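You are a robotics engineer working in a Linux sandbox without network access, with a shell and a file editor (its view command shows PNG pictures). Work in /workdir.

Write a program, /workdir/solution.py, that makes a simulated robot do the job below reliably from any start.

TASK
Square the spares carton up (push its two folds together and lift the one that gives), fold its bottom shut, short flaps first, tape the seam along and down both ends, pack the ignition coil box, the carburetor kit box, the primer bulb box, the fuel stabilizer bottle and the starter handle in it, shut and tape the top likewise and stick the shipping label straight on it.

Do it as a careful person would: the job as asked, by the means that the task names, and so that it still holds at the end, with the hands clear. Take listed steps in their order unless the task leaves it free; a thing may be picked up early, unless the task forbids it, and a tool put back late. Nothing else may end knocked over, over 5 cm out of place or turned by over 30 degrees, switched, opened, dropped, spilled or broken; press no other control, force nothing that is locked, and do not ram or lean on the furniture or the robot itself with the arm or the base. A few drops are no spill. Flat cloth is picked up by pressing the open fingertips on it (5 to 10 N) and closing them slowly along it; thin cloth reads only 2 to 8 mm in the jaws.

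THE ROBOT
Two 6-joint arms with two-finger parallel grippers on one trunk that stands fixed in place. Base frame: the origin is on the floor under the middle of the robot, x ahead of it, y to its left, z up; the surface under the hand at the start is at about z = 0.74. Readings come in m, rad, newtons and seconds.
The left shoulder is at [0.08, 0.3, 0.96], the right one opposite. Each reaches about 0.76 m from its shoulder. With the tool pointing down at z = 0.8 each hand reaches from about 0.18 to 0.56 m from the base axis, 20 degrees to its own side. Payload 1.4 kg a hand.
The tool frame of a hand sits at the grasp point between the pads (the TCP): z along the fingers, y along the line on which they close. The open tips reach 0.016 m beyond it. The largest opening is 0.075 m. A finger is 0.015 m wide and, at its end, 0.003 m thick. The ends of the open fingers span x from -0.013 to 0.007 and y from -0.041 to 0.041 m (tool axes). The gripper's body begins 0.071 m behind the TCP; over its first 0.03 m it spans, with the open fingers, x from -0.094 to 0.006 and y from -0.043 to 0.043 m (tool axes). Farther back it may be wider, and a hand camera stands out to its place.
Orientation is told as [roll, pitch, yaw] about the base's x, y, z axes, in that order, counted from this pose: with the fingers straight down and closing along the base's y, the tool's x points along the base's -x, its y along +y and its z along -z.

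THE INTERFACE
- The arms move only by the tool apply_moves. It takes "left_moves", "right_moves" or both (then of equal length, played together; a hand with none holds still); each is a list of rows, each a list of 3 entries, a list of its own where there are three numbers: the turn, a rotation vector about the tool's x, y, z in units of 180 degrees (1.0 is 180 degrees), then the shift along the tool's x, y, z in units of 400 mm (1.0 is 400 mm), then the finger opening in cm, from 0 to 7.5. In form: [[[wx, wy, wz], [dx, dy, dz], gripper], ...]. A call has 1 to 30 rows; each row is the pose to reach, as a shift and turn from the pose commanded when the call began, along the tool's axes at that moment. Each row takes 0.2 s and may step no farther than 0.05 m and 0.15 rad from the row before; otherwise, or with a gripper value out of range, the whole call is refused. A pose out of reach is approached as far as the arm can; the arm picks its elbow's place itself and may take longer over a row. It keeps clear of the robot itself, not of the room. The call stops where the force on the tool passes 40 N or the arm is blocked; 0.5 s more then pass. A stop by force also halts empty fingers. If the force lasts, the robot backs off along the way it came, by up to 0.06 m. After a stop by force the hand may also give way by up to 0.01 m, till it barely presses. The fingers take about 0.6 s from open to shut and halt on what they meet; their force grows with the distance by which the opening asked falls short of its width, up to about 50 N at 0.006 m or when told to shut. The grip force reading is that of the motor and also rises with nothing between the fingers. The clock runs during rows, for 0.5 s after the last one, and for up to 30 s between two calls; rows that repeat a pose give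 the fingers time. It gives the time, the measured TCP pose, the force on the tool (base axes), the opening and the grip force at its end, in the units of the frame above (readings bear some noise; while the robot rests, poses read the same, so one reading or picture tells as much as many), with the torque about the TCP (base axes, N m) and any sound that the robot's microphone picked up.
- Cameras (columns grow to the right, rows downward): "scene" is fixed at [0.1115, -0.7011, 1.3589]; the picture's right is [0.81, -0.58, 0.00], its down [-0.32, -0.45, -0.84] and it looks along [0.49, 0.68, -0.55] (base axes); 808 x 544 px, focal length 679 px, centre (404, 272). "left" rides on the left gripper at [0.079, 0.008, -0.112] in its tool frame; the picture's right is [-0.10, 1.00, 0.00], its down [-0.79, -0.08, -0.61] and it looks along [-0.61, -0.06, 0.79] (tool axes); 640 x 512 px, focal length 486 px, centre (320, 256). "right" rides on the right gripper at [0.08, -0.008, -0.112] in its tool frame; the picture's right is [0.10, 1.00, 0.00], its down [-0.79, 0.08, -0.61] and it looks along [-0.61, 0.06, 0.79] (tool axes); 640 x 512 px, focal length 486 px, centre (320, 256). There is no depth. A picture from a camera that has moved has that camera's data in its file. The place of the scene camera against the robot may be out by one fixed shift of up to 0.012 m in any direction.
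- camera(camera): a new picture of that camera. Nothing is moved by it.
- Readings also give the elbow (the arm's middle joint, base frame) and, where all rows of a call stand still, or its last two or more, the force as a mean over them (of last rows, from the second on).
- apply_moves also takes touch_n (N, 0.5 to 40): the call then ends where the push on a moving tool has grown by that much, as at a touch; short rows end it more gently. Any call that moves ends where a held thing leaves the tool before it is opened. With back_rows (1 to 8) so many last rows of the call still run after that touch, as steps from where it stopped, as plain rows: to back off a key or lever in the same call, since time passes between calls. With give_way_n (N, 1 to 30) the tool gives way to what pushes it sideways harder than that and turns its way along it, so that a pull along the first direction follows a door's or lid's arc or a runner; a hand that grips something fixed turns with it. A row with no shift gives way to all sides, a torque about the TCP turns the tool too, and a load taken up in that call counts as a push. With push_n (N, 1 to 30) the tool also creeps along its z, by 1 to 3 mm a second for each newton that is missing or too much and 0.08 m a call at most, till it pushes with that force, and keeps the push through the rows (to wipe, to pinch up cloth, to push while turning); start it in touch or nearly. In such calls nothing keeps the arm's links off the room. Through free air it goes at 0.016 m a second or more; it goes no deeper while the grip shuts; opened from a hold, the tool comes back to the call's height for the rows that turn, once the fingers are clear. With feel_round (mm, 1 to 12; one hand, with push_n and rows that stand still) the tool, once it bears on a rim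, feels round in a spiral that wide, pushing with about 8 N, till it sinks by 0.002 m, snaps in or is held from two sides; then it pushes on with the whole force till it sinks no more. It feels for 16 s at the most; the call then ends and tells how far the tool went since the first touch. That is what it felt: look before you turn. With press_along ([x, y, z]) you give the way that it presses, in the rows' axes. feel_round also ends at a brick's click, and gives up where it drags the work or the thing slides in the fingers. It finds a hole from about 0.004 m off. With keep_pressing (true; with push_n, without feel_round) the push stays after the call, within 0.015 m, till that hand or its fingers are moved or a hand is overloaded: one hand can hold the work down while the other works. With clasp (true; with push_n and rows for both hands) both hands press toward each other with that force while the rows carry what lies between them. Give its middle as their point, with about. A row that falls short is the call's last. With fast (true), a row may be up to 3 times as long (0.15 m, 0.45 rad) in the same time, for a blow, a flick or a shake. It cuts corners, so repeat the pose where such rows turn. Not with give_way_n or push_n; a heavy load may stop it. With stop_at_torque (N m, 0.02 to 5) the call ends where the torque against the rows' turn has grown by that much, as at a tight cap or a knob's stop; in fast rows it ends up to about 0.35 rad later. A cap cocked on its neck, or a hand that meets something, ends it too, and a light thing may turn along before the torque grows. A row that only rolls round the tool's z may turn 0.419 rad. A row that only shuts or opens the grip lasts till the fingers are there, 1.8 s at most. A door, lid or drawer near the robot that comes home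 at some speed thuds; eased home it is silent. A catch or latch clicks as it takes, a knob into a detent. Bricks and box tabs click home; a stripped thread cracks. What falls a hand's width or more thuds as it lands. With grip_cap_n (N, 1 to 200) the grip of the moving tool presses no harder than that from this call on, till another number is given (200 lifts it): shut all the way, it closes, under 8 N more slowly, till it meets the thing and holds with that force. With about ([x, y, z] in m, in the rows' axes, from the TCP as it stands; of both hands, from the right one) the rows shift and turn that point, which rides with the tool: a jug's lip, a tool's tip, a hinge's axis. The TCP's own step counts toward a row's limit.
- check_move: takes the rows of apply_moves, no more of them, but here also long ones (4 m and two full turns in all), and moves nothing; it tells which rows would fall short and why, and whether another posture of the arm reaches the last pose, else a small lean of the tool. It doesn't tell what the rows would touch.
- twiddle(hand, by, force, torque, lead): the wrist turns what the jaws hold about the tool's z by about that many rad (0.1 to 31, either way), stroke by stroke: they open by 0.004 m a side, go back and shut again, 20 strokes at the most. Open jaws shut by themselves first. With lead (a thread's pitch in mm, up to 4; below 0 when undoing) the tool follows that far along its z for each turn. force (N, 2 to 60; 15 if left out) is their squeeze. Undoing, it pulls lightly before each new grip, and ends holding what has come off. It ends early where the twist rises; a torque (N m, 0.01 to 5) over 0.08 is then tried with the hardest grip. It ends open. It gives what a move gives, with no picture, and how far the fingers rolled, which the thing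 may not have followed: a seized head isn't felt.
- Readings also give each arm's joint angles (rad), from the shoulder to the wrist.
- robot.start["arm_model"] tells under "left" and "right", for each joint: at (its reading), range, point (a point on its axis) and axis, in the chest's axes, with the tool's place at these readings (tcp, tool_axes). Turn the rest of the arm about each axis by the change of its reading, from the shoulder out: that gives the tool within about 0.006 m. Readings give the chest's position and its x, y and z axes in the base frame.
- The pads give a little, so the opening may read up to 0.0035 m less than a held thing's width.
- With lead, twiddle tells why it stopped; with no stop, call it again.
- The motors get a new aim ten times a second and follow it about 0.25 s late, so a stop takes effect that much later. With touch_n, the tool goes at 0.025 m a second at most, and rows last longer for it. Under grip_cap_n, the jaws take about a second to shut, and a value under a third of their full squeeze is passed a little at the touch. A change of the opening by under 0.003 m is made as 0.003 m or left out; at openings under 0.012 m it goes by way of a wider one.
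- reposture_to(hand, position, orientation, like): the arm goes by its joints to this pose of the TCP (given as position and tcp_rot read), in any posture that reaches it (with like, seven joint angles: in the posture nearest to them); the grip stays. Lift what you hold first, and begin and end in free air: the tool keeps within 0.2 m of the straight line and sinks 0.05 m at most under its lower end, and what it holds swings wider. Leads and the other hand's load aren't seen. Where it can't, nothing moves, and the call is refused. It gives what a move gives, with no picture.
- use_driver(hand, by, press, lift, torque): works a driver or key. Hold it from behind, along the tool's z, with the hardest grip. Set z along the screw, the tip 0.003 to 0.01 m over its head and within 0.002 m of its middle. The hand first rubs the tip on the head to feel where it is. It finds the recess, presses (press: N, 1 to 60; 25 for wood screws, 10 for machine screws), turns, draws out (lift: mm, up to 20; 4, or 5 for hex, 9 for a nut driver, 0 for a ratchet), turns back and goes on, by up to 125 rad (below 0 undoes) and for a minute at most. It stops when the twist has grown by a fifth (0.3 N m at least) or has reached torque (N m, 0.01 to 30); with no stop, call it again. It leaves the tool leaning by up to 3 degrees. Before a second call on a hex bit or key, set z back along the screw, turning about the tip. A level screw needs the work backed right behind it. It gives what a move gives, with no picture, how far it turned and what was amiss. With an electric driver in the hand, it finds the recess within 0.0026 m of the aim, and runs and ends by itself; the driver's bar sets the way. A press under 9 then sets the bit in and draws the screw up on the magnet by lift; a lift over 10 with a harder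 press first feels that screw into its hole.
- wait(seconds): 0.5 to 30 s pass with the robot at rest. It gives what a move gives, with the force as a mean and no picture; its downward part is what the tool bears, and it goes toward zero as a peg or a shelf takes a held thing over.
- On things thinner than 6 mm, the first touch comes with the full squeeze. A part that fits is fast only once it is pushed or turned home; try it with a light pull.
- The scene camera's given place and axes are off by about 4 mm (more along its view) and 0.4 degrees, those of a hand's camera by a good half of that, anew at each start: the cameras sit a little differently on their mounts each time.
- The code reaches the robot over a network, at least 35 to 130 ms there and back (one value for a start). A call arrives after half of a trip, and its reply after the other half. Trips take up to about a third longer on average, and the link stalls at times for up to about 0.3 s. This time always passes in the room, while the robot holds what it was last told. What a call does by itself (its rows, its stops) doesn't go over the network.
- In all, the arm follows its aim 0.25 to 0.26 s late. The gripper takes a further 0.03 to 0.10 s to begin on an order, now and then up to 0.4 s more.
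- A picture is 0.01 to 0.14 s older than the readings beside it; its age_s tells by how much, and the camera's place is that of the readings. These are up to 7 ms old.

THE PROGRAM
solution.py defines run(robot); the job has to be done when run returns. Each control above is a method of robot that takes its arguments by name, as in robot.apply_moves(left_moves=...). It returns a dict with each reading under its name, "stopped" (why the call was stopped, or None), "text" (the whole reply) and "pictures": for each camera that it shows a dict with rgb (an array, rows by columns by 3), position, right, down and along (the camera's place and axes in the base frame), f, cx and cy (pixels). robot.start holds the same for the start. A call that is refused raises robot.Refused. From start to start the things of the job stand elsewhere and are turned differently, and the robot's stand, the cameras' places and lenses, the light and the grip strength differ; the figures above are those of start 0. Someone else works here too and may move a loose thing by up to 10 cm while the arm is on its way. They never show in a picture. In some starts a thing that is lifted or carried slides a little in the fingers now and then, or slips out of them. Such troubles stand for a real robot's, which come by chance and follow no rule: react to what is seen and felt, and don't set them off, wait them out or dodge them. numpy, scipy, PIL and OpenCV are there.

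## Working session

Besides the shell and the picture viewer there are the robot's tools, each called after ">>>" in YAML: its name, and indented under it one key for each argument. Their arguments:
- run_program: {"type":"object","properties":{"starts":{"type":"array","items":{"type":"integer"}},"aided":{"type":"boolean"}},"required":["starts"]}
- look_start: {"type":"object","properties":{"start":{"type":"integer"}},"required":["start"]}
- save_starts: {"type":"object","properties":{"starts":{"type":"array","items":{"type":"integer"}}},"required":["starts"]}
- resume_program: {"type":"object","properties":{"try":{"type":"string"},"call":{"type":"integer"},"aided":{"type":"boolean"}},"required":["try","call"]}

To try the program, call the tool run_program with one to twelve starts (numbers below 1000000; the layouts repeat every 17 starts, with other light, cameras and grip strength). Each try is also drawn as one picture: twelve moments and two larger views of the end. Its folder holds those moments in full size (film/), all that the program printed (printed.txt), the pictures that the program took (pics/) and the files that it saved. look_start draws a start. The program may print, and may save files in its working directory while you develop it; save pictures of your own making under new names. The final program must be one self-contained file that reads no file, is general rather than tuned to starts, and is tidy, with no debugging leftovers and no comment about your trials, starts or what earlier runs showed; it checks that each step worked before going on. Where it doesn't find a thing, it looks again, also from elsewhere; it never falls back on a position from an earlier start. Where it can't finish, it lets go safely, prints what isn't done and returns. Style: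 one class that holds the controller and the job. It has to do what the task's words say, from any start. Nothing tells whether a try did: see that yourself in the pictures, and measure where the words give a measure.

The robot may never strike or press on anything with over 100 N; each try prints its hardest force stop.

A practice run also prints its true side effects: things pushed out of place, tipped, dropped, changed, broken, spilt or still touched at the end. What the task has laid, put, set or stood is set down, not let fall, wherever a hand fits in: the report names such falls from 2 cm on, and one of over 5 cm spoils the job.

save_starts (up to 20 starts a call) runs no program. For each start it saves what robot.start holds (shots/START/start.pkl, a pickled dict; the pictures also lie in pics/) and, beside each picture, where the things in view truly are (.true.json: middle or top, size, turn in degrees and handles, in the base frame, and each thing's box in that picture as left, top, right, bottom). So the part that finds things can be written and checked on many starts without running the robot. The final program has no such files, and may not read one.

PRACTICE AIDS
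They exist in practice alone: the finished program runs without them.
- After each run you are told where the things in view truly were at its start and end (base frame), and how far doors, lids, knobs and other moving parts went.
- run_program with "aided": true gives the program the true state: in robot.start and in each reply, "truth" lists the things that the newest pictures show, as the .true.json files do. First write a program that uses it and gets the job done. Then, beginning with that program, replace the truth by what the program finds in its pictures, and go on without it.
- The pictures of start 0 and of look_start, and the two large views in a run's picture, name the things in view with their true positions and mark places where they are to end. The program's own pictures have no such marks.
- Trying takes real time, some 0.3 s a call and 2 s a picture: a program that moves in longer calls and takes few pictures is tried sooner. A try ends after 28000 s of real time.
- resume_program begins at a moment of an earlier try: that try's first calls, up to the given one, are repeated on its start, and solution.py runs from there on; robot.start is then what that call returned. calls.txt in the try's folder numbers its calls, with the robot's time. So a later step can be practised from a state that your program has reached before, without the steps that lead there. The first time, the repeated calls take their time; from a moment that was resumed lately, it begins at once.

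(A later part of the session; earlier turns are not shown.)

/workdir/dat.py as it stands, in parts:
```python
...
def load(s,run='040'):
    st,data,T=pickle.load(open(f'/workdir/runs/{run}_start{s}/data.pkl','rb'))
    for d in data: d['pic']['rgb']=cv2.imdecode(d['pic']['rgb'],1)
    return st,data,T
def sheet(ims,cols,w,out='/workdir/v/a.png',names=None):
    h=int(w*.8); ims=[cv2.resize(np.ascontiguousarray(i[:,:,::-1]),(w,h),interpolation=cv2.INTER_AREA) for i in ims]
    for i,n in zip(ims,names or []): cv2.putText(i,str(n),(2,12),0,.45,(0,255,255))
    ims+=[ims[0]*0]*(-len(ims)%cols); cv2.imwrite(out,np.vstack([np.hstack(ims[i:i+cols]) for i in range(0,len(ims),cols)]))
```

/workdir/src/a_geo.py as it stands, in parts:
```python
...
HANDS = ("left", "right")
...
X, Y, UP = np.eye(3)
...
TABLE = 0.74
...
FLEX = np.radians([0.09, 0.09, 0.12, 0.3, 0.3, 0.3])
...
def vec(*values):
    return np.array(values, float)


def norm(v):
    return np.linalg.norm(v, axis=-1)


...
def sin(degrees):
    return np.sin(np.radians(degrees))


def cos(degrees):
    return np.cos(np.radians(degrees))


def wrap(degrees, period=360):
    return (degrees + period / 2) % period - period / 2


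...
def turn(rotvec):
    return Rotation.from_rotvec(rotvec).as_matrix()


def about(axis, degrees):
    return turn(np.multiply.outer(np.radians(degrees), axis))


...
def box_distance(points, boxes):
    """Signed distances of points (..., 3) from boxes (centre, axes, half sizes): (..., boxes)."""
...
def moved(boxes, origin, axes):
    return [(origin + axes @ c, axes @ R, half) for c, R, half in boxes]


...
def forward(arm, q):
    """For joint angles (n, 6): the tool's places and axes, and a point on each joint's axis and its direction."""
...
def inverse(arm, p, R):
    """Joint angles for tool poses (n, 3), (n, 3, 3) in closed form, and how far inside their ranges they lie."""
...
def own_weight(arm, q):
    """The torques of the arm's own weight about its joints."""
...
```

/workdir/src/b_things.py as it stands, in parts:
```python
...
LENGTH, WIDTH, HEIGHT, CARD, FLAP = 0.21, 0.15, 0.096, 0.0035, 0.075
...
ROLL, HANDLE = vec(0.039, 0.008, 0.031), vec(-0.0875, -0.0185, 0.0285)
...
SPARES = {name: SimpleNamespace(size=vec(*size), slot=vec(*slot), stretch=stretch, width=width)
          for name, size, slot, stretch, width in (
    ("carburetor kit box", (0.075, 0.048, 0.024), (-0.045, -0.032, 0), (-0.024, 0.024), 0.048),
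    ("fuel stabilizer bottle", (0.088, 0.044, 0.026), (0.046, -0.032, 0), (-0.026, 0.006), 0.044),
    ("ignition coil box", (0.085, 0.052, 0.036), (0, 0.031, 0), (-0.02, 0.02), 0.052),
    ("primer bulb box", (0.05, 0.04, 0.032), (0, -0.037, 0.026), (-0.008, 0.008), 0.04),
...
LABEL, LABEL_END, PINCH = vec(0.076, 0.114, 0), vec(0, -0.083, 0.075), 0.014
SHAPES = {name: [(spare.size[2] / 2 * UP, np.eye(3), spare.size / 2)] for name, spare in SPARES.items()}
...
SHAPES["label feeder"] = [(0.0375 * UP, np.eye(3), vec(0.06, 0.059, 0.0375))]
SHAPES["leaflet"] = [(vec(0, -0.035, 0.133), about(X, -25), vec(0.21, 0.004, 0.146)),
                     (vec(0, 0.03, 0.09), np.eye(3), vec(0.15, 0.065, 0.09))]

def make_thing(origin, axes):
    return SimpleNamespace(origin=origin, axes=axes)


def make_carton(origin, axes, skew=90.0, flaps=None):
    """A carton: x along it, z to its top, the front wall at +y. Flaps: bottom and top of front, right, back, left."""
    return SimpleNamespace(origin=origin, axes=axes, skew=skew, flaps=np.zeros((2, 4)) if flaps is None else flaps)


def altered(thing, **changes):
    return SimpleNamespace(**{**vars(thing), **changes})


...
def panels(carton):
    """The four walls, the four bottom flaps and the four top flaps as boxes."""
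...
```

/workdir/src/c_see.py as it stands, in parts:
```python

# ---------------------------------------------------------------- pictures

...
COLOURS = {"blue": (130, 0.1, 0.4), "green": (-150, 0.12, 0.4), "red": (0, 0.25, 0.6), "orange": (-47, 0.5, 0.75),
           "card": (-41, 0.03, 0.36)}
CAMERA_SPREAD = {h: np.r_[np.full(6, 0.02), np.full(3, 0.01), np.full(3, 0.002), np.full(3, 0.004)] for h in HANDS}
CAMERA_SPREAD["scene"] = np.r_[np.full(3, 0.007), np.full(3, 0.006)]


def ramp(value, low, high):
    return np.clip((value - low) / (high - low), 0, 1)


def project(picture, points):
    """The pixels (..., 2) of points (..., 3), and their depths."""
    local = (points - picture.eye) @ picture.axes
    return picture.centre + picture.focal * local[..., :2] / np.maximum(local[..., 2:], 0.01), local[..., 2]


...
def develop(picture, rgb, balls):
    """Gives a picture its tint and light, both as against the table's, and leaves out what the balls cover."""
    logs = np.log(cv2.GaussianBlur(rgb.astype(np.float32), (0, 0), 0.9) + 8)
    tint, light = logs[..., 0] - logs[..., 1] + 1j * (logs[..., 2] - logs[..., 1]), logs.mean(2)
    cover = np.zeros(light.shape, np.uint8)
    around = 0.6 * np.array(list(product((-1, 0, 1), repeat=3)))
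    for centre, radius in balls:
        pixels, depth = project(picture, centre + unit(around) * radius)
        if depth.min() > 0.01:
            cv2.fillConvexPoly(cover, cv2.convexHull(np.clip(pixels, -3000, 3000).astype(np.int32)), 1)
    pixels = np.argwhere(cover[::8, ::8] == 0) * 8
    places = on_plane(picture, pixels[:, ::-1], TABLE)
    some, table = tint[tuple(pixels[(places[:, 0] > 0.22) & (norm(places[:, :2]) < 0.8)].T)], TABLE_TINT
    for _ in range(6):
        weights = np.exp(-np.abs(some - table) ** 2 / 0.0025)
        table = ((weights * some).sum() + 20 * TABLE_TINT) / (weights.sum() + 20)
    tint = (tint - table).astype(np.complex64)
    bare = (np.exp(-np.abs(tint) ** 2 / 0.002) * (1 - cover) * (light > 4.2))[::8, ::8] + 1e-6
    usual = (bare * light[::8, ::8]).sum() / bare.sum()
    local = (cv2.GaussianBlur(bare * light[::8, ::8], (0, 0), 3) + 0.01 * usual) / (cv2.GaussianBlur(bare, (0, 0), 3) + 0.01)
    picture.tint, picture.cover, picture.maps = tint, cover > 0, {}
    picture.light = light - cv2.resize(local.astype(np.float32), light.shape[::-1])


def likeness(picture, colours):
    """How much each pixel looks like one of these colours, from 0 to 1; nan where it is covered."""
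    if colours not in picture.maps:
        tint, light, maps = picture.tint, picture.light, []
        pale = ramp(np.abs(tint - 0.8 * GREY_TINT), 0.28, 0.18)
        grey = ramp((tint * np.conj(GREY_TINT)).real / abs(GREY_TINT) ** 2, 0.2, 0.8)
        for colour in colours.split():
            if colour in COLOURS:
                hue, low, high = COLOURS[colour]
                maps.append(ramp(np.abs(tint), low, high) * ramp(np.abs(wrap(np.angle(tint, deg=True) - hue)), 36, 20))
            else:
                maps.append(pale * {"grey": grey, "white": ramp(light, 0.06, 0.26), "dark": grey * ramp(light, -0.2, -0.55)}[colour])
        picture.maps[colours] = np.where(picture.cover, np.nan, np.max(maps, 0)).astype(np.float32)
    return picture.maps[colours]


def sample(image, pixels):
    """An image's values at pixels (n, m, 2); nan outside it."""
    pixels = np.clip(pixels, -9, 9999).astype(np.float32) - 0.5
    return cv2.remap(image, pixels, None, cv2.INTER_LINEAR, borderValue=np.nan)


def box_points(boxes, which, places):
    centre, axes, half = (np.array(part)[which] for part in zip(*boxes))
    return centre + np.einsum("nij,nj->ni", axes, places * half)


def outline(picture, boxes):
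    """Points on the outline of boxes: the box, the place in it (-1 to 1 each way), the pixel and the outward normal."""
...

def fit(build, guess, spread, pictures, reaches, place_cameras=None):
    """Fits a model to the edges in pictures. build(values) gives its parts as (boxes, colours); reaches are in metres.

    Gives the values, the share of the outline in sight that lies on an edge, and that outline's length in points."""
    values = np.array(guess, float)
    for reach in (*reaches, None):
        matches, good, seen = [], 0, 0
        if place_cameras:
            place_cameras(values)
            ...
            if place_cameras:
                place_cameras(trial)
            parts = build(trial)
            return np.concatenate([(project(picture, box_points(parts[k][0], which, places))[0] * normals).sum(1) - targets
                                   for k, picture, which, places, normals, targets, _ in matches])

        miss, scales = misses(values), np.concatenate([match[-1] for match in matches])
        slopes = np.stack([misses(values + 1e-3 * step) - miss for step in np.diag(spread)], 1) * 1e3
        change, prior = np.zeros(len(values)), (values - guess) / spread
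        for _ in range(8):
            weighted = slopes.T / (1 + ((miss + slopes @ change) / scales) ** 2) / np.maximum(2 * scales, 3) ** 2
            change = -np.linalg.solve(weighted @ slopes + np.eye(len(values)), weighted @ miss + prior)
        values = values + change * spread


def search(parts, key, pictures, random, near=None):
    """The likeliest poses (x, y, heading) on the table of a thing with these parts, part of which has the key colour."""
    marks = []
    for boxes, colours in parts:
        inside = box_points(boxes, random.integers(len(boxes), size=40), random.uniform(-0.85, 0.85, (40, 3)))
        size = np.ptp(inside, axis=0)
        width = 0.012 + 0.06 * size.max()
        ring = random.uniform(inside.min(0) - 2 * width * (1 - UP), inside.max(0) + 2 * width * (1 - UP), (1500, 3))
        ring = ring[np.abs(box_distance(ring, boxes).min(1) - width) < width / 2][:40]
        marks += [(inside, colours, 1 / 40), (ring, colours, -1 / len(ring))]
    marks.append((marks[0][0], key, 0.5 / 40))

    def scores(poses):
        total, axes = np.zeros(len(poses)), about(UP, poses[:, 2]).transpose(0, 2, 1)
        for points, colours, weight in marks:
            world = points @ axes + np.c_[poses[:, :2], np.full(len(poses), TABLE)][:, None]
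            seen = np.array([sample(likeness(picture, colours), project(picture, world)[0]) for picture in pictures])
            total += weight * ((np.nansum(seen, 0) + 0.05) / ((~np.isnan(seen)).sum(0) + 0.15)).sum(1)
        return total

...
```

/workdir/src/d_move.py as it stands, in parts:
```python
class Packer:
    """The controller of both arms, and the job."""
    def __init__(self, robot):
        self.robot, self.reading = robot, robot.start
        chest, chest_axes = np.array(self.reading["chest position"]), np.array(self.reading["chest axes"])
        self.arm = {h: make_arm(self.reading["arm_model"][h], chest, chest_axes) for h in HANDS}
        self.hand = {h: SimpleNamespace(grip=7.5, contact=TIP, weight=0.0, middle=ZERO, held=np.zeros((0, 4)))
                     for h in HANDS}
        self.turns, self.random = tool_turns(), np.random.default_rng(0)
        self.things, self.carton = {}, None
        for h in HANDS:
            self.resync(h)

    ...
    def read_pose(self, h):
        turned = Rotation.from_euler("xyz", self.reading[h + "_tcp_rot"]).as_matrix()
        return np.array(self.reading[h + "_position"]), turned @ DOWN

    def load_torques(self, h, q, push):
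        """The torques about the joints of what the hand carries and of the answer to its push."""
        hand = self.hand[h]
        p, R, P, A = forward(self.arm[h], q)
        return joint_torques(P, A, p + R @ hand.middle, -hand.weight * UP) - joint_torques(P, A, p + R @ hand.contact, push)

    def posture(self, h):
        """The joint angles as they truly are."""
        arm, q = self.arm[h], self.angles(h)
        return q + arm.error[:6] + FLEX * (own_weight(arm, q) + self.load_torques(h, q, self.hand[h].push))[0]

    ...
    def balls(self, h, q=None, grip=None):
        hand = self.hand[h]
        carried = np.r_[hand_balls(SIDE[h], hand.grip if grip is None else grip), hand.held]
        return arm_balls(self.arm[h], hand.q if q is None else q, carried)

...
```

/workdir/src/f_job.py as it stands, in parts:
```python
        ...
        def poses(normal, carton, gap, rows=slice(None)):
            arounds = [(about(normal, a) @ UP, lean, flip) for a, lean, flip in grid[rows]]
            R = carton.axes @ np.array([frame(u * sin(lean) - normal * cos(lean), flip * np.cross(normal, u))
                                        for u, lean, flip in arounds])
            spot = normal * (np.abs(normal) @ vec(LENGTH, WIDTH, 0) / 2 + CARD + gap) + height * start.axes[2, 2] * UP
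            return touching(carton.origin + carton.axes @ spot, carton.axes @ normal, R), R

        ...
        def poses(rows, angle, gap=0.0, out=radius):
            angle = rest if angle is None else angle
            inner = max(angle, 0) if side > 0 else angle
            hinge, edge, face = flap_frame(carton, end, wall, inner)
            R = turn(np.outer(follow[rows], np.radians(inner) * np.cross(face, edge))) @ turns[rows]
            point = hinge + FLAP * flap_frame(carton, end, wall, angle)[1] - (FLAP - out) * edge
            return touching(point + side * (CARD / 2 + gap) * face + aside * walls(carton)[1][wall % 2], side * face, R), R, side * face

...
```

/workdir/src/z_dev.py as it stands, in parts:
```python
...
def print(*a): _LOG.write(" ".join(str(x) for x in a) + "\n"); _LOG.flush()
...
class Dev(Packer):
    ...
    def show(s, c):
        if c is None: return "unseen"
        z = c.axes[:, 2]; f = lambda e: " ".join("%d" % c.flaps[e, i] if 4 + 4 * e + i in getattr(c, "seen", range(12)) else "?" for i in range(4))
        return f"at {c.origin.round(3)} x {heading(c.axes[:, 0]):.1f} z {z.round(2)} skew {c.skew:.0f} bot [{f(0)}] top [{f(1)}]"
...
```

```bash
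cd /workdir && git init -q 2>/dev/null; mv src/h_pack.py src/i_pack.py; mv src/g_tape.py src/h_tape.py; mv src/f_job.py src/g_job.py; mv src/e_square.py src/f_square.py
python3 - <<'E'
import re
s=open('src/b_things.py').read()
s=s.replace('''

def make_thing(origin, axes):''','''
LABEL_BOX = (LABEL_END + LABEL[1] / 2 * Y, np.eye(3), LABEL / 2 + 0.0002 * UP)


def disc(centre, radius, half_height):
    return [(centre, about(UP, a), vec(radius * cos(11), radius * sin(15), half_height)) for a in range(0, 180, 30)]


# What the things look like: their parts, each with its colours. The first colour tells the thing from the others.
LOOKS = {name: [(SHAPES[name], key + " grey white")] for name, key in zip(SPARES, ("green", "red", "blue", "orange"))}
LOOKS["fuel stabilizer bottle"] = [([(vec(-0.01, 0, 0.013), np.eye(3), vec(0.033, 0.021, 0.012)),
                                     (vec(0.034, 0, 0.013), np.eye(3), vec(0.01, 0.01, 0.009))], "red grey white"),
                                   ([(vec(-0.01, 0, 0.025), np.eye(3), vec(0.022, 0.015, 0.001))], "white")]
LOOKS["starter handle"] = [([(vec(0.012, 0, 0.01), np.eye(3), vec(0.009, 0.038, 0.008)),
                             (vec(-0.01, 0, 0.01), np.eye(3), vec(0.011, 0.0105, 0.007))], "dark")]
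LOOKS["tape gun"] = [([(HANDLE, np.eye(3), vec(0.065, 0.01, 0.015))], "red"), (disc(ROLL, 0.053, 0.024), "card red orange")]
LOOKS["label feeder"] = [(SHAPES["label feeder"] + [LABEL_BOX], "dark grey white"), ([LABEL_BOX], "white")]
LOOKS["leaflet"] = [(SHAPES["leaflet"][:1], "white card")]


def make_thing(origin, axes):''')
s=s.replace('''def altered(thing''','''def flat_carton(x, y, bearing):
    """The carton as it lies flat on its front wall, which has its middle at x, y."""
    return make_carton(vec(x, y, TABLE + CARD + WIDTH / 2), about(UP, bearing) @ about(X, -90), 2.0)


def altered(thing''')
open('src/b_things.py','w').write(s)
E
cat > src/e_look.py <<'E'

    # ------------------------------------------------------------ seeing

    def photo(self, source):
        shot = self.robot.camera(camera=source)["pictures"][source]
        picture = SimpleNamespace(source=source, focal=shot["f"], centre=vec(shot["cx"], shot["cy"]), told=camera_pose(shot))
        if source in HANDS:
            arm, (eye, axes) = self.arm[source], picture.told
            R = axes @ arm.mount[1].T
            q = inverse(arm, eye - R @ arm.mount[0], R)[0]
            picture.q = q[0] + FLEX * (own_weight(arm, q) + self.load_torques(source, q, self.hand[source].push))[0]
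        self.place_cameras([picture])
        cover = []
        for h in HANDS:
            centres, radii = self.balls(h, self.posture(h), 100 * self.reading[h + "_width"])
            cover += zip(centres[0], radii + (0.006 if h == source else 0.015))
        develop(picture, shot["rgb"], cover)
        return picture

    def place_cameras(self, pictures):
        """Gives pictures the places from which they were truly taken."""
        for picture in pictures:
            if picture.source == "scene":
                picture.eye, picture.axes = picture.told[0] + self.scene_error[:3], picture.told[1] @ turn(self.scene_error[3:])
        for h, arm in self.arm.items():
            own = [picture for picture in pictures if picture.source == h]
            if own:
                p, R, _, _ = forward(arm, np.array([picture.q for picture in own]) + arm.error[:6])
                eyes = p + arm.error[6:9] + R @ (arm.mount[0] + arm.error[9:12])
                for picture, eye, axes in zip(own, eyes, R @ arm.mount[1] @ turn(arm.error[12:])):
                    picture.eye, picture.axes = eye, axes

    def calibrate(self, poses, pictures, reaches):
        """Fits the errors of arms and cameras along with {name: pose} of what the pictures show."""
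        def place_cameras(values):
            self.arm["left"].error, self.arm["right"].error, self.scene_error = np.split(values[:36], [15, 30])
            self.place_cameras(pictures)

        def build(values):
            return [part for name, pose in zip(poses, values[36:].reshape(-1, 3)) for part in placed(name, pose)]

        now = np.r_[self.arm["left"].error, self.arm["right"].error, self.scene_error, np.ravel(list(poses.values()))]
        spread = np.r_[ARM_SPREAD, ARM_SPREAD, SCENE_SPREAD, np.tile(POSE_SPREAD, len(poses))]
        values, share, _ = fit(build, now, spread, pictures, reaches, place_cameras, now * (np.arange(len(now)) >= 36))
        return dict(zip(poses, values[36:].reshape(-1, 3))), share

    def locate(self, name, pictures, near=None):
        """The pose (x, y, heading) of a thing on the table and how well it fits the pictures."""
        found = [(None, 0)]
        for pose, score in search(LOOKS[name], pictures, self.random, near):
            pose, share, seen = fit(lambda values: placed(name, values), pose, POSE_SPREAD, pictures, (0.02, 0.012, 0.006, 0.004))
            found.append((pose, score, share, seen))
        return found[1:]
E
python3 - <<'E'
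s=open('/workdir/src/c_see.py').read()
s=s.replace('''CAMERA_SPREAD = {h: np.r_[np.full(6, 0.02), np.full(3, 0.01), np.full(3, 0.002), np.full(3, 0.004)] for h in HANDS}
CAMERA_SPREAD["scene"] = np.r_[np.full(3, 0.007), np.full(3, 0.006)]
''','''ARM_SPREAD, SCENE_SPREAD = np.repeat([0.02, 0.02, 0.01, 0.002, 0.004], 3), np.repeat([0.007, 0.006], 3)
POSE_SPREAD = vec(0.05, 0.05, 25)
LOOKS["carton"] = [(panels(flat_carton(0, 0, 0)), "card")]
LOOKS["carton"] = [(moved(LOOKS["carton"][0][0], -TABLE * UP, np.eye(3)), "card")]


def placed(name, pose):
    axes = about(UP, pose[2])
    return [(moved(boxes, vec(*pose[:2], TABLE), axes), colours) for boxes, colours in LOOKS[name]]


def camera_pose(shot):
    return np.array(shot["position"]), Rotation.from_matrix(np.array([shot["right"], shot["down"], shot["along"]]).T).as_matrix()
''')
s=s.replace('''    pixels = np.argwhere(cover[::8, ::8] == 0) * 8
''','''    cover[410:] |= picture.source in HANDS
    pixels = np.argwhere(cover[::8, ::8] == 0) * 8
''')
s=s.replace("def fit(build, guess, spread, pictures, reaches, place_cameras=None):","def fit(build, guess, spread, pictures, reaches, place_cameras=None, expected=None):")
s=s.replace("prior = np.zeros(len(values)), (values - guess) / spread","prior = np.zeros(len(values)), (values - (guess if expected is None else expected)) / spread")
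s=s.replace("def search(parts, key, pictures, random, near=None):","def search(parts, pictures, random, near=None):")
s=s.replace('''of a thing with these parts, part of which has the key colour."""
    marks = []''','''of a thing with these parts, and their scores."""
    marks, key = [], parts[0][1].split()[0]''')
open('/workdir/src/c_see.py','w').write(s)
s=open('/workdir/src/d_move.py').read()
s=s.replace('''        self.things, self.carton = {}, None
        for h in HANDS:
''','''        self.things, self.carton, self.scene_error = {}, None, np.zeros(6)
        for h in HANDS:
            (p, R), (eye, axes) = self.read_pose(h), camera_pose(self.reading["pictures"][h])
            self.arm[h].mount = (eye - p) @ R, R.T @ axes
''')
open('/workdir/src/d_move.py','w').write(s)
E
cat > p3.py <<'E'
"""offline perception harness"""
import glob,sys,time
from dat import *
exec(''.join(open(f).read() for f in sorted(glob.glob('/workdir/src/[a-e]_*.py'))))
np.set_printoptions(precision=3,suppress=True,linewidth=200)
class Rob:
    def camera(s,camera): return dict(pictures={camera:s.pic})
def setup(s):
    st,data,T=load(s); r=Rob(); r.start=dict(st); r.start['pictures']={}
    for h in HANDS:
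        d=next(d for d in data if d['cam']==h); r.start['pictures'][h]=d['pic']
        for k in('_position','_tcp_rot'): r.start[h+k]=d['reading'][h+k]
    P=Packer(r); pics=[]
    for d in data:
        P.reading=d['reading']; r.pic=d['pic']; p=P.photo(d['cam']); p.tag=d['tag']; p.rgb=d['pic']['rgb']; pics.append(p)
    T={n.replace('red ','').replace('spares ',''):vec(*t['centre'][:2],t['yaw']+90*('handle' in n)) for n,t in T.items() if 'yaw' in t}
    return P,pics,T
def err(p,t): return '%.1f %.1f mm %.1f deg'%(*(1e3*(p-t)[:2]),wrap(p[2]-t[2]))
def draw(p,parts,im=None):
    im=p.rgb.copy() if im is None else im
    for b,c in parts:
        for u in outline(p,b)[2]: cv2.circle(im,tuple((u*16-8).astype(int)),24,(255,0,255),-1,cv2.LINE_AA,4)
    return im
E
cat > p4.py <<'E'
from p3 import *
for s in map(int,sys.argv[1:]):
    P,pics,T=setup(s); print('START',s)
    for n in('carton','leaflet'):
        t=time.time(); f=P.locate(n,pics[:9]); print(n,'%.1fs'%(time.time()-t))
        for pose,*x in f: print('   ',err(pose,T[n]),np.round(x,2))
E
python3 -c "
import numpy as np
from scipy.spatial.transform import Rotation as R
print(R.from_rotvec([-np.pi/2,0,0]).as_matrix().round())"; python3 p4.py 0 1 5
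```

```text
[[ 1. -0.  0.]
 [ 0.  0.  1.]
 [-0. -1.  0.]]Traceback (most recent call last):
  File "/workdir/p4.py", line 3, in <module>
    P,pics,T=setup(s); print('START',s)
             ~~~~~^^^
  File "/workdir/p3.py", line 16, in setup
    T={n.replace('red ','').replace('spares ',''):vec(*t['centre'][:2],t['yaw']+90*('handle' in n)) for n,t in T.items() if 'yaw' in t}
                                                       ~^^^^^^^^^^
KeyError: 'centre'
```

```bash
cd /workdir && sed -i "s/if 'yaw' in t}/if 'yaw' in t and 'centre' in t}/" p3.py && python3 p4.py 0 1 5 9 13 15
```

```text
START 0
carton 1.0s
    5.5 -14.3 mm 2.4 deg [  1.09   0.52 214.  ]
    157.0 -5.4 mm -177.2 deg [  1.09   0.36 212.  ]
    135.2 -59.0 mm 162.3 deg [  0.97   0.08 221.  ]
    5.6 -16.0 mm 3.1 deg [  0.94   0.46 217.  ]
leaflet 0.4s
    14.0 -207.2 mm -62.7 deg [  0.78   0.14 217.  ]
    217.1 1.9 mm 136.7 deg [  0.67   0.03 131.  ]
    23.1 -117.0 mm 139.3 deg [  0.65   0.1  206.  ]
    322.2 346.6 mm -56.9 deg [ 0.62  0.22 45.  ]
START 1
carton 0.9s
    3.0 -173.2 mm 179.9 deg [  1.3    0.41 327.  ]
    -10.8 -24.3 mm 0.6 deg [  1.28   0.46 331.  ]
    -27.1 -173.0 mm 175.0 deg [  1.13   0.27 332.  ]
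    1.5 10.3 mm 0.3 deg [  1.11   0.3  265.  ]
leaflet 0.4s
    37.9 -230.1 mm 35.9 deg [  0.81   0.18 127.  ]
    155.1 -400.5 mm 36.0 deg [ 0.77  0.18 72.  ]
    102.1 -321.8 mm 36.3 deg [ 0.74  0.16 99.  ]
    -28.3 -135.5 mm 32.9 deg [  0.69   0.16 149.  ]
START 5
carton 1.0s
    -7.2 -146.5 mm -176.6 deg [  1.23   0.28 343.  ]
    6.1 -2.2 mm 1.9 deg [  1.22   0.29 347.  ]
    49.3 14.0 mm -10.5 deg [  1.09   0.13 316.  ]
    7.4 20.2 mm 1.0 deg [  1.08   0.27 306.  ]
leaflet 0.4s
    59.9 -255.0 mm 35.2 deg [  0.83   0.22 135.  ]
    134.8 -348.2 mm 37.7 deg [  0.82   0.15 110.  ]
    90.7 -299.5 mm 35.5 deg [  0.78   0.21 129.  ]
    -139.5 -167.5 mm 115.6 deg [  0.68   0.06 257.  ]
START 9
carton 1.0s
    -16.1 16.0 mm 1.5 deg [  1.26   0.42 287.  ]
    -85.9 -116.3 mm -177.5 deg [  1.26   0.42 290.  ]
    -22.5 19.2 mm 6.9 deg [  1.15   0.25 293.  ]
    -0.3 6.5 mm -3.2 deg [  1.13   0.2  290.  ]
leaflet 0.4sTraceback (most recent call last):
  File "/workdir/p4.py", line 6, in <module>
    for pose,*x in f: print('   ',err(pose,T[n]),np.round(x,2))
                                           ~^^^
KeyError: 'leaflet'
```

```bash
cd /workdir && cat > p5.py <<'E'
from p3 import *
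ims=[]
for s in (0,1,5):
    P,pics,T=setup(s)
    for i in (0,2,3,6,7):
        ims.append(draw(pics[i],placed('leaflet',T['leaflet'])))
sheet(ims,5,380)
E
python3 p5.py
```

```text
(no output)
```

View /workdir/v/a.png

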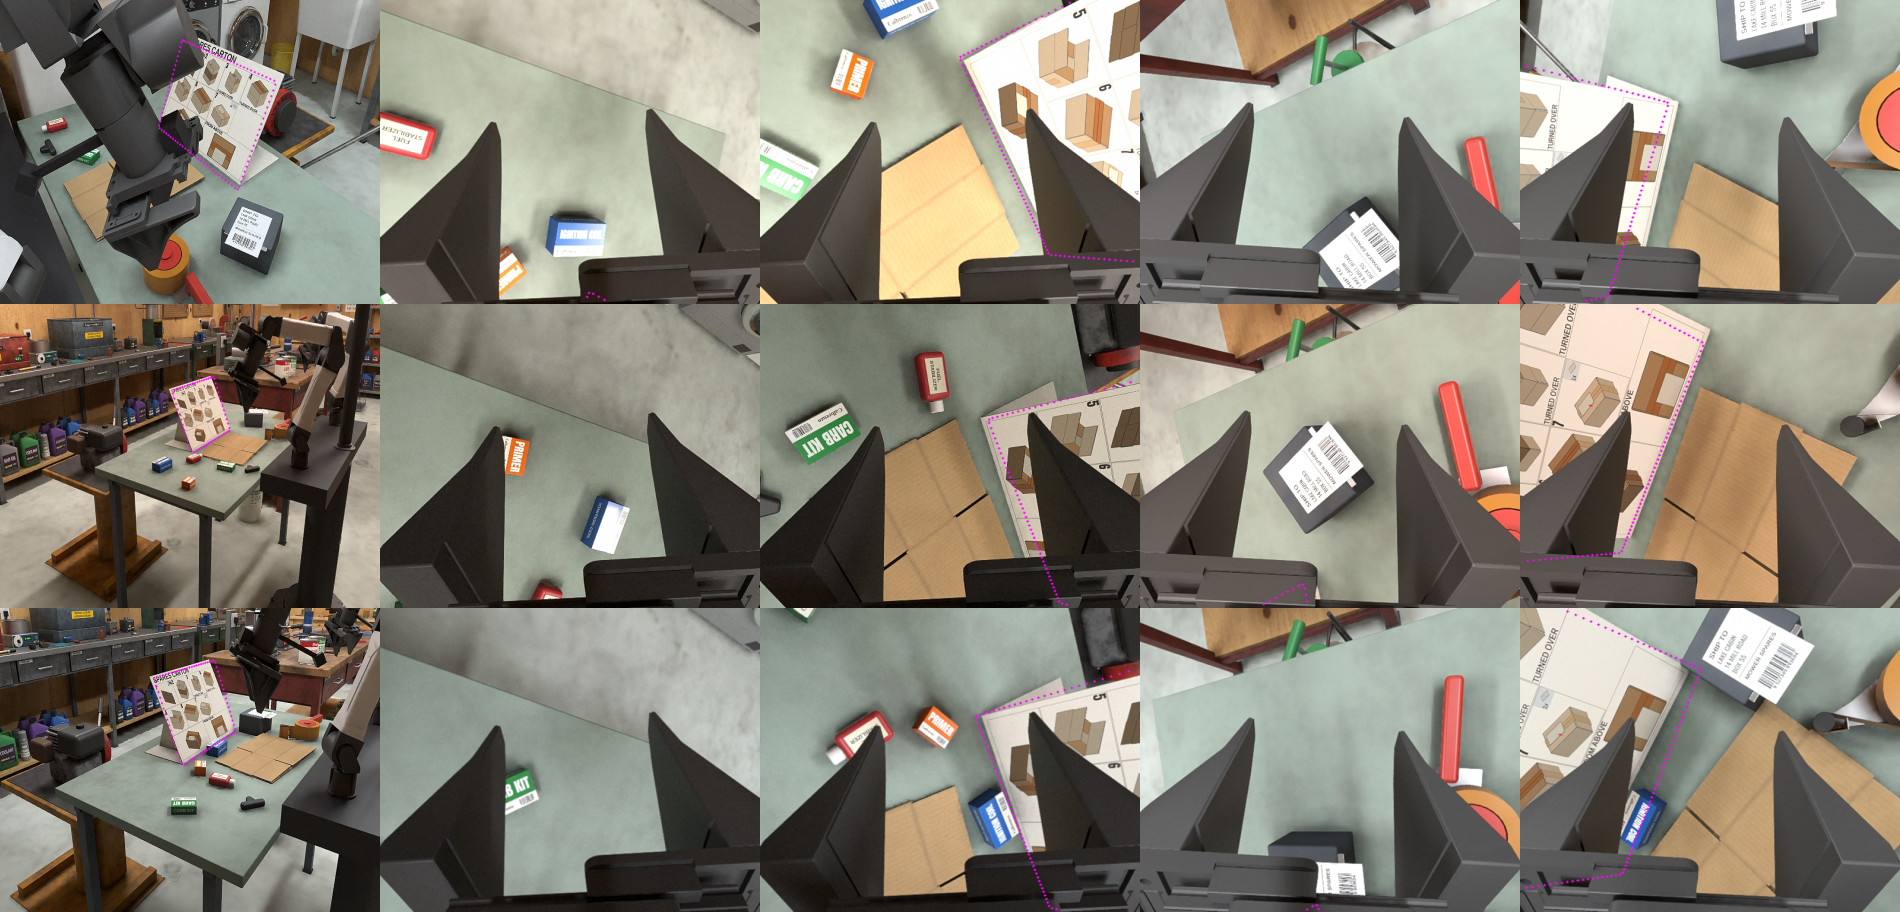

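```bash
cd /workdir && cat > p5.py <<'E'
from p3 import *
ims=[]
for s in (1,5,13):
    P,pics,T=setup(s)
    if 'leaflet' not in T: continue
    c,R,h=placed('leaflet',T['leaflet'])[0][0][0]
    u,v=np.meshgrid(np.linspace(-.25,.25,500),np.linspace(.2,-.2,400))
    px=project(pics[0],c+u[...,None]*R[:,0]+v[...,None]*R[:,2])[0].astype('f4')
    im=cv2.remap(pics[0].rgb,px,None,1); im[::50]=im[::50]//2; im[:,::50]=im[:,::50]//2; ims.append(im)
sheet(ims,len(ims),500)
E
python3 p5.py
```

```text
(no output)
```

View /workdir/v/a.png

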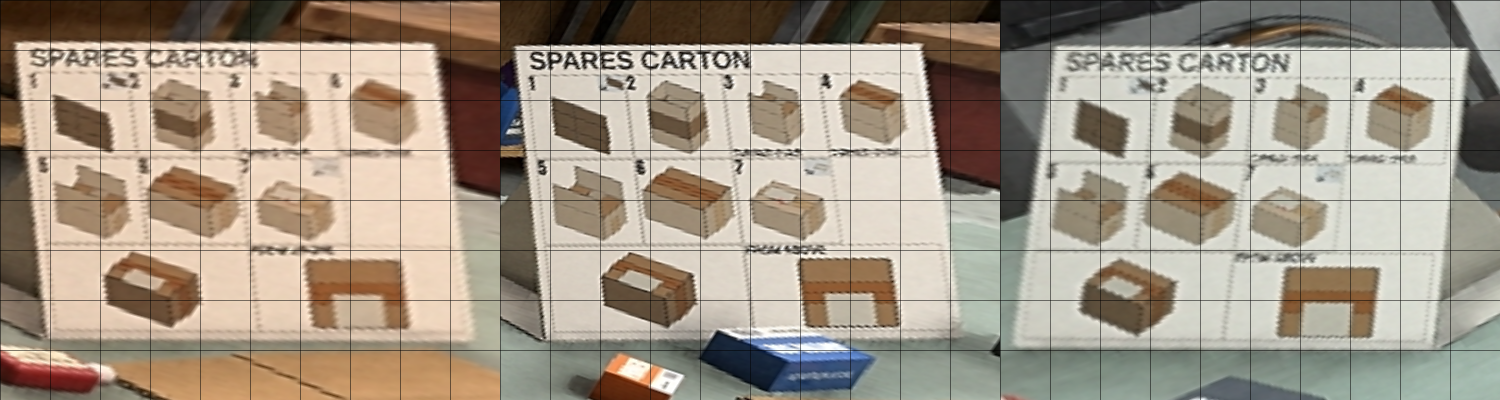

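```bash
cd /workdir && python3 - <<'E'
s=open('src/b_things.py').read()
s=s.replace('''[(vec(0, -0.035, 0.133), about(X, -25), vec(0.21, 0.004, 0.146)),''','''[(vec(0, -0.048, 0.133), about(X, 70), vec(0.21, 0.141, 0.003)),''')
s=s.replace('''LOOKS["leaflet"] = [(SHAPES["leaflet"][:1], "white card")]''','''DRAWINGS = [(x, y) for x in (-0.15, -0.05, 0.05, 0.15) for y in (0.066, -0.012)][:-1] + [(-0.1, -0.092), (0.1, -0.092)]
LOOKS["leaflet"] = [(moved([(vec(*at, 0), np.eye(3), vec(0.029, 0.028, 0.001)) for at in DRAWINGS], *SHAPES["leaflet"][0][:2]), "card"),
                    (SHAPES["leaflet"][:1], "card grey white")]''')
open('src/b_things.py','w').write(s)
s=open('src/c_see.py').read()
a=s.index("        size = np.ptp(inside"); b=s.index("        ring = ring[")
s=s[:a]+'''        local = inside @ boxes[0][1]
        width = 0.012 + 0.04 * np.ptp(local, axis=0).max()
        ring = random.uniform(local.min(0) - 2 * width * (1 - UP), local.max(0) + 2 * width * (1 - UP), (1500, 3)) @ boxes[0][1].T
'''+s[b:]
open('src/c_see.py','w').write(s)
E
sed -i "s/err(pose,T\[n\])/err(pose,T.get(n,ZERO))/" p4.py; sed -i "s/in('carton','leaflet')/in('leaflet',)/" p4.py; python3 p4.py 0 1 5 9 13 15
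```

```text
START 0
leaflet 0.9s
    -334.6 -620.9 mm 88.1 deg [  0.97   0.15 414.  ]
    -325.6 -16.8 mm 171.9 deg [  0.97   0.04 555.  ]
    -365.9 -638.4 mm 94.1 deg [  0.86   0.15 462.  ]
    -417.9 -43.1 mm -6.3 deg [  0.84   0.11 347.  ]
START 1
leaflet 0.7s
    -304.0 1077.8 mm 82.3 deg [  1.12   0.15 268.  ]
    -522.3 1105.2 mm -108.5 deg [  1.06   0.09 262.  ]
    -312.1 -729.2 mm 19.0 deg [  1.04   0.08 122.  ]
    -477.2 1190.6 mm -172.5 deg [  1.02   0.08 263.  ]
START 5
leaflet 0.9s
    -529.5 173.1 mm -162.7 deg [  1.06   0.06 397.  ]
    -560.2 111.0 mm -173.6 deg [  1.03   0.06 324.  ]
    -487.8 133.5 mm 154.6 deg [  0.96   0.06 532.  ]
    -442.8 130.0 mm 140.5 deg [  0.95   0.1  452.  ]
START 9
leaflet 0.8s
    453.4 17.7 mm -89.3 deg [  0.94   0.04 600.  ]
    455.4 -27.1 mm -56.0 deg [  0.9    0.06 492.  ]
    513.1 -59.8 mm -19.7 deg [  0.88   0.07 513.  ]
    513.8 -684.5 mm -35.6 deg [  0.88   0.29 129.  ]
START 13
leaflet 0.7s
    -423.3 -975.2 mm -107.0 deg [  1.08   0.09 163.  ]
    -406.5 -989.6 mm -105.4 deg [  1.01   0.06 149.  ]
    -1176.5 65.6 mm -83.0 deg [  0.98   0.08 132.  ]
    -1151.4 165.7 mm 56.5 deg [  0.96   0.04 132.  ]
START 15
leaflet 1.0s
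    -267.9 291.6 mm -75.3 deg [  0.99   0.13 641.  ]
    -155.4 317.3 mm 1.9 deg [  0.96   0.09 487.  ]
    -161.6 388.1 mm -128.9 deg [  0.95   0.12 655.  ]
    -134.1 283.6 mm -159.3 deg [  0.93   0.12 702.  ]
```

```bash
cd /workdir && python3 - <<'E'
s=open('src/c_see.py').read()
s=s[:s.index("def search(")]+'''def search(parts, pictures, random, middle, reach):
    """The likeliest poses (x, y, heading) on the table, within reach of the middle, of a thing with these parts."""
    marks = []
    for boxes, colours in parts:
        inside = box_points(boxes, np.arange(40) % len(boxes), random.uniform(-0.85, 0.85, (40, 3)))
        local = inside @ boxes[0][1]
        width = 0.012 + 0.04 * np.ptp(local, axis=0).max()
        ring = random.uniform(local.min(0) - 2 * width * (1 - UP), local.max(0) + 2 * width * (1 - UP), (1500, 3)) @ boxes[0][1].T
        ring = ring[np.abs(box_distance(ring, boxes).min(1) - width) < width / 2][:40]
        marks += [(inside, colours, 1), (ring, colours, -0.7)]
    marks = [(marks[0][0], parts[0][1].split()[0], 0.5), (max((m[0] for m in marks[1::2]), key=np.ptp), "table", 0.7)] + marks
    cell, layers = 0.55 * width, {}
    count, rim = int(reach / cell), int(max(norm(m[0][:, :2]).max() for m in marks) / cell) + 1
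    grid = middle[:2] + cell * np.moveaxis(np.mgrid[-count - rim:count + rim + 1, -count - rim:count + rim + 1], 0, -1)

    def layer(colours, height):
        if (colours, height) not in layers:
            world = np.dstack([grid, np.full(grid.shape[:2], TABLE + 1.5 * cell * height)])
            seen = np.array([sample(likeness(picture, colours), project(picture, world)[0]) for picture in pictures])
            layers[colours, height] = (np.nansum(seen, 0) + 0.15) / ((~np.isnan(seen)).sum(0) + 0.5).astype(np.float32)
        return layers[colours, height]

    bearings, size = np.arange(0, 360, 10), 2 * count + 1
    scores = np.zeros((len(bearings), size, size), np.float32)
    for (score, axes), (points, colours, weight) in product(zip(scores, about(UP, bearings)), marks):
        cells = np.round(points @ axes.T / vec(cell, cell, 1.5 * cell)).astype(int) + [rim, rim, 0]
        score += weight / len(points) * sum(layer(colours, k)[i:i + size, j:j + size] for i, j, k in cells)
    found = []
    for _ in range(4):
        k, i, j = np.unravel_index(scores.argmax(), scores.shape)
        found.append((np.r_[grid[i + rim, j + rim], bearings[k]], scores[k, i, j]))
        scores[np.abs(wrap(bearings - bearings[k])) < 45, max(i - 5, 0):i + 6, max(j - 5, 0):j + 6] = -9
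    return found
'''
s=s.replace('''            if colour in COLOURS:''','''            if colour == "table":
                maps.append(ramp(np.abs(tint), 0.1, 0.05))
            elif colour in COLOURS:''')
open('src/c_see.py','w').write(s)
s=open('src/e_look.py').read()
s=s.replace("search(LOOKS[name], pictures, self.random, near)","search(LOOKS[name], pictures, self.random, *((vec(0.3, 0), 0.7) if near is None else (near, 0.2)))")
open('src/e_look.py','w').write(s)
E
python3 p4.py 0 1 5 9 13 15
```

```text
START 0
leaflet 0.9s
    18.8 2.8 mm 4.6 deg [  1.21   0.21 364.  ]
    -362.4 -61.4 mm 88.9 deg [  1.21   0.19 262.  ]
    -313.3 -25.5 mm 166.1 deg [  1.2    0.04 668.  ]
    -289.8 -1.3 mm -90.5 deg [  1.17   0.23 350.  ]
START 1
leaflet 0.8s
    -341.5 173.2 mm -101.1 deg [  1.18   0.07 653.  ]
    -359.9 352.0 mm -151.8 deg [  1.17   0.06 756.  ]
    -285.8 94.6 mm 0.8 deg [  1.16   0.1  544.  ]
    -561.2 327.5 mm -169.1 deg [  1.15   0.03 480.  ]
START 5
leaflet 0.8s
    -522.9 117.7 mm 172.2 deg [  1.31   0.09 478.  ]
    -448.8 144.8 mm 143.4 deg [  1.27   0.09 531.  ]
    -534.9 262.1 mm -177.1 deg [  1.26   0.04 514.  ]
    254.1 329.9 mm 50.0 deg [  1.25   0.07 212.  ]
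START 9
leaflet 0.8s
    402.9 270.2 mm -86.5 deg [  1.4    0.04 809.  ]
    391.3 56.8 mm -128.8 deg [  1.28   0.11 534.  ]
    459.9 138.6 mm -118.0 deg [  1.26   0.13 696.  ]
    866.7 89.0 mm -83.4 deg [  1.21   0.14 359.  ]
START 13
leaflet 0.7s
    -973.6 -135.1 mm -0.2 deg [  1.3    0.11 146.  ]
    -978.5 -53.4 mm 0.2 deg [  1.29   0.12 145.  ]
    -427.6 -270.8 mm -16.7 deg [  1.26   0.1  581.  ]
    -1149.8 245.2 mm 55.1 deg [  1.25   0.06 133.  ]
START 15
leaflet 0.8s
    -176.0 333.1 mm 21.8 deg [  1.43   0.08 447.  ]
    -149.7 388.7 mm -133.2 deg [  1.34   0.11 619.  ]
    -266.4 290.9 mm -75.4 deg [  1.32   0.14 646.  ]
    -137.4 242.3 mm 65.9 deg [  1.29   0.03 679.  ]
```

```bash
cd /workdir && cat > p5.py <<'E'
from p3 import *
ims=[]
for s in (0,1,5,13):
    P,pics,T=setup(s)
    for i in (0,3,7):
        p=pics[i]; g=lambda c:np.nan_to_num(likeness(p,c),nan=.25)
        ims.append(draw(p,placed('leaflet',T['leaflet'])))
        ims.append((255*np.stack([g('card'),g('table')*.6,g('white')],-1)).astype('u1'))
sheet(ims,6,300)
E
python3 p5.py
```

```text
(no output)
```

View /workdir/v/a.png

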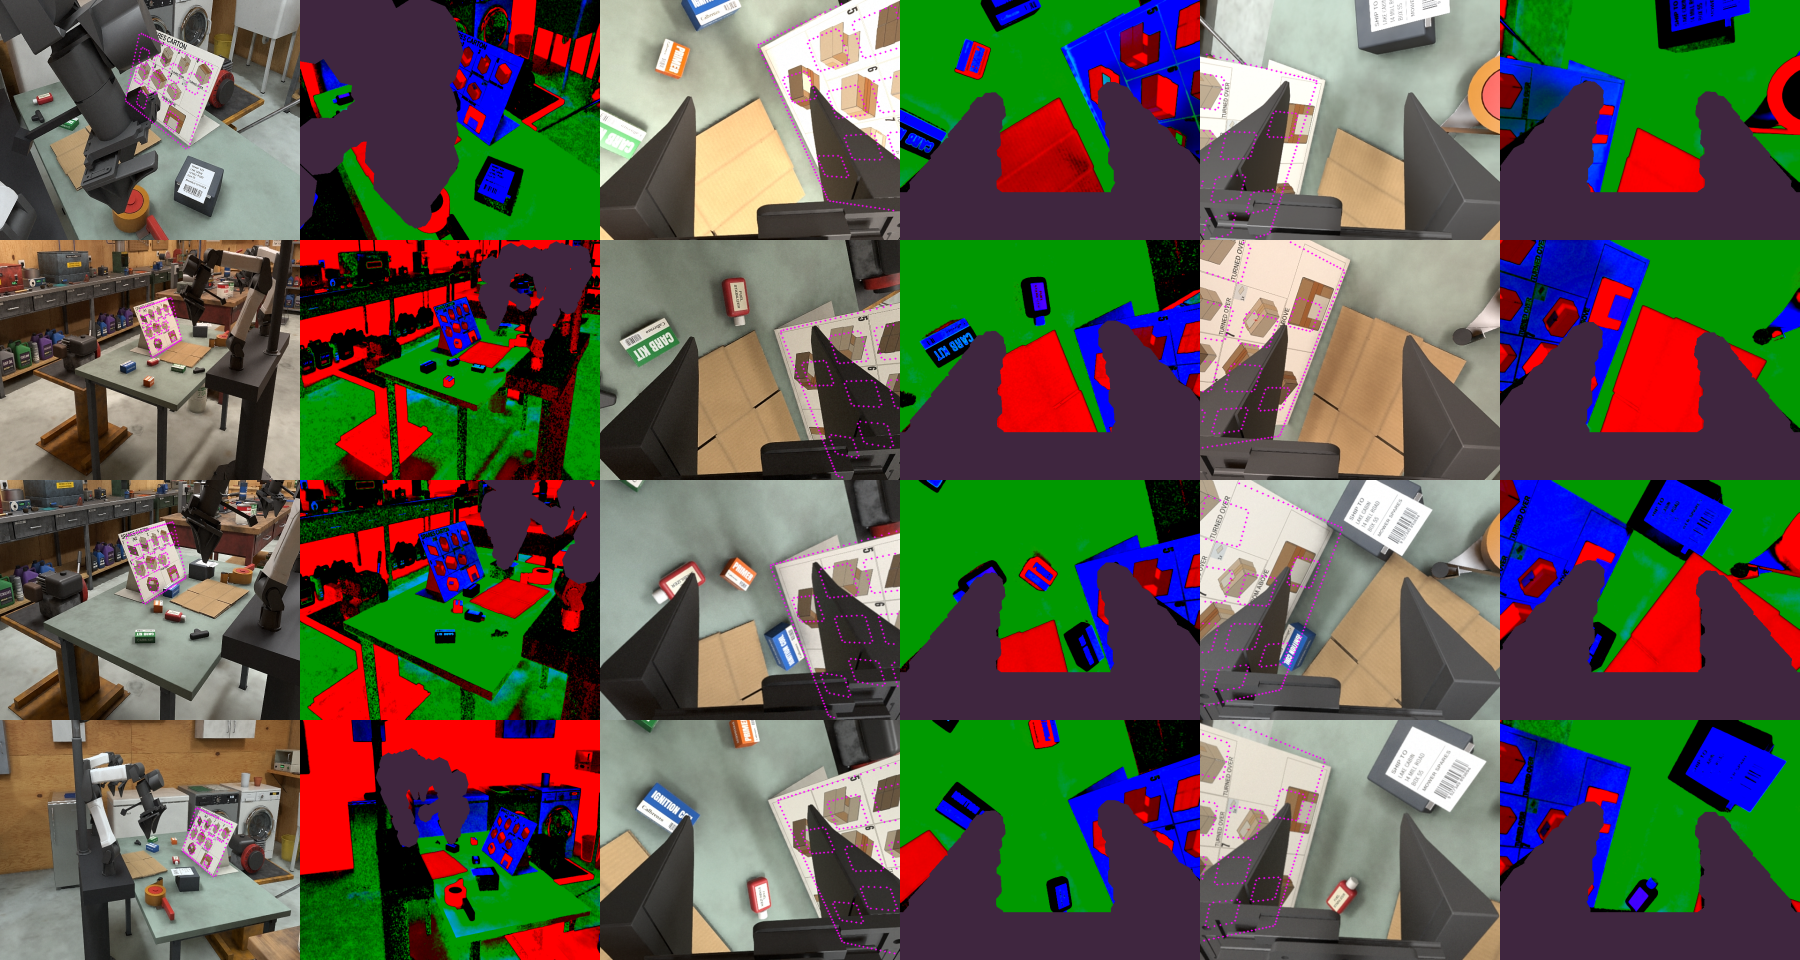

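```bash
cd /workdir && python3 - <<'E'
import re
s=open('src/b_things.py').read()
a=s.index("DRAWINGS ="); b=s.index("\n\n\ndef make_thing")
s=s[:a]+'LOOKS["leaflet"] = [(SHAPES["leaflet"][:1], "white")]'+s[b:]
open('src/b_things.py','w').write(s)
E
python3 p4.py 0 1 5 9 13 15
```

```text
START 0
leaflet 0.3s
    -60.7 -122.5 mm 93.1 deg [  1.06   0.11 231.  ]
    -1.4 145.2 mm -81.9 deg [  0.95   0.04 123.  ]
    -181.2 205.3 mm 98.4 deg [  0.93   0.09 185.  ]
    6.8 229.3 mm 88.8 deg [  0.92   0.16 159.  ]
START 1
leaflet 0.3s
    -97.5 140.2 mm -111.9 deg [  1.02   0.09 241.  ]
    -140.4 380.9 mm 33.1 deg [  0.94   0.1  228.  ]
    -48.6 268.6 mm 28.7 deg [  0.94   0.12 161.  ]
    -184.5 58.4 mm 158.9 deg [  0.87   0.09 218.  ]
START 5
leaflet 0.3s
    -65.5 134.4 mm -110.8 deg [  0.96   0.11 260.  ]
    9.2 -140.4 mm 36.3 deg [  0.94   0.21 163.  ]
    -5.8 168.7 mm 15.3 deg [  0.91   0.12 180.  ]
    244.1 -365.0 mm 40.6 deg [ 0.9   0.17 70.  ]
START 9
leaflet 0.3s
    637.6 262.6 mm 97.8 deg [  1.03   0.18 153.  ]
    769.4 165.3 mm -175.4 deg [  0.99   0.14 187.  ]
    740.1 240.6 mm -39.9 deg [  0.99   0.08 200.  ]
    739.6 387.6 mm 18.1 deg [  0.99   0.08 166.  ]
START 13
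leaflet 0.3s
    -99.4 -162.2 mm 147.1 deg [  1.07   0.11 158.  ]
    -187.2 357.8 mm 152.8 deg [  1.06   0.04 168.  ]
    44.0 -85.8 mm -44.2 deg [  1.05   0.14 142.  ]
    -221.6 -180.7 mm 157.6 deg [  1.04   0.06 203.  ]
START 15
leaflet 0.2s
    3.2 -94.7 mm -177.6 deg [  0.82   0.07 162.  ]
    230.5 300.4 mm 64.0 deg [  0.81   0.07 239.  ]
    -82.1 183.6 mm 169.1 deg [  0.81   0.07 245.  ]
    71.8 612.8 mm -164.8 deg [  0.81   0.07 315.  ]
```

```bash
cd /workdir && python3 - <<'E'
s=open('src/b_things.py').read()
s=s.replace('LOOKS["leaflet"] = [(SHAPES["leaflet"][:1], "white")]','LOOKS["leaflet"] = [(SHAPES["leaflet"][:1], "white card")]')
open('src/b_things.py','w').write(s)
s=open('src/c_see.py').read()
s=s.replace('''    marks = [(marks[0][0], parts[0][1].split()[0], 0.5), (max((m[0] for m in marks[1::2]), key=np.ptp), "table", 0.7)] + marks
''','''    marks += [(marks[0][0], parts[0][1].split()[0], 1), (marks[0][0], "table", -1), (marks[1][0], "table", 0.4)]
''')
open('src/c_see.py','w').write(s)
E
python3 p4.py 0 1 5 9 13 15
```

```text
START 0
leaflet 0.5s
    -58.8 -121.9 mm 92.4 deg [  1.06   0.12 228.  ]
    7.9 229.5 mm 89.1 deg [  1.03   0.16 158.  ]
    79.8 18.0 mm 178.6 deg [  1.02   0.18 148.  ]
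    -158.2 -78.5 mm 147.4 deg [  1.     0.08 205.  ]
START 1
leaflet 0.5s
    -76.1 127.8 mm -110.6 deg [  1.01   0.12 226.  ]
    0.9 39.4 mm 5.9 deg [  0.96   0.23 210.  ]
    -46.4 274.7 mm 26.1 deg [  0.95   0.14 168.  ]
    -16.1 152.2 mm 9.0 deg [  0.9    0.18 197.  ]
START 5
leaflet 0.5s
    -5.8 168.3 mm 11.7 deg [  0.91   0.1  188.  ]
    15.0 -30.5 mm 6.9 deg [  0.91   0.15 208.  ]
    36.5 -130.3 mm 46.7 deg [  0.89   0.1  152.  ]
    -74.8 139.6 mm -111.5 deg [  0.84   0.1  268.  ]
START 9
leaflet 0.4s
    762.3 227.7 mm -50.4 deg [  1.08   0.16 170.  ]
    634.8 279.4 mm 100.6 deg [  1.07   0.18 172.  ]
    771.2 166.1 mm -175.8 deg [  0.98   0.15 186.  ]
    741.2 403.3 mm -38.0 deg [  0.96   0.17 195.  ]
START 13
leaflet 0.5s
    -25.5 -42.7 mm -1.2 deg [  1.18   0.32 197.  ]
    -34.7 32.1 mm 3.3 deg [  1.18   0.21 235.  ]
    27.6 127.8 mm -36.5 deg [  1.1    0.13 150.  ]
    50.1 -79.1 mm -44.2 deg [  1.1    0.13 141.  ]
START 15
leaflet 0.5s
    60.1 -206.7 mm 139.0 deg [  0.8   0.1 123. ]
    49.5 -214.2 mm 47.4 deg [  0.78   0.13 167.  ]
    -17.6 -147.5 mm -172.0 deg [  0.78   0.16 144.  ]
    -29.6 -214.5 mm -170.4 deg [  0.71   0.17 137.  ]
```

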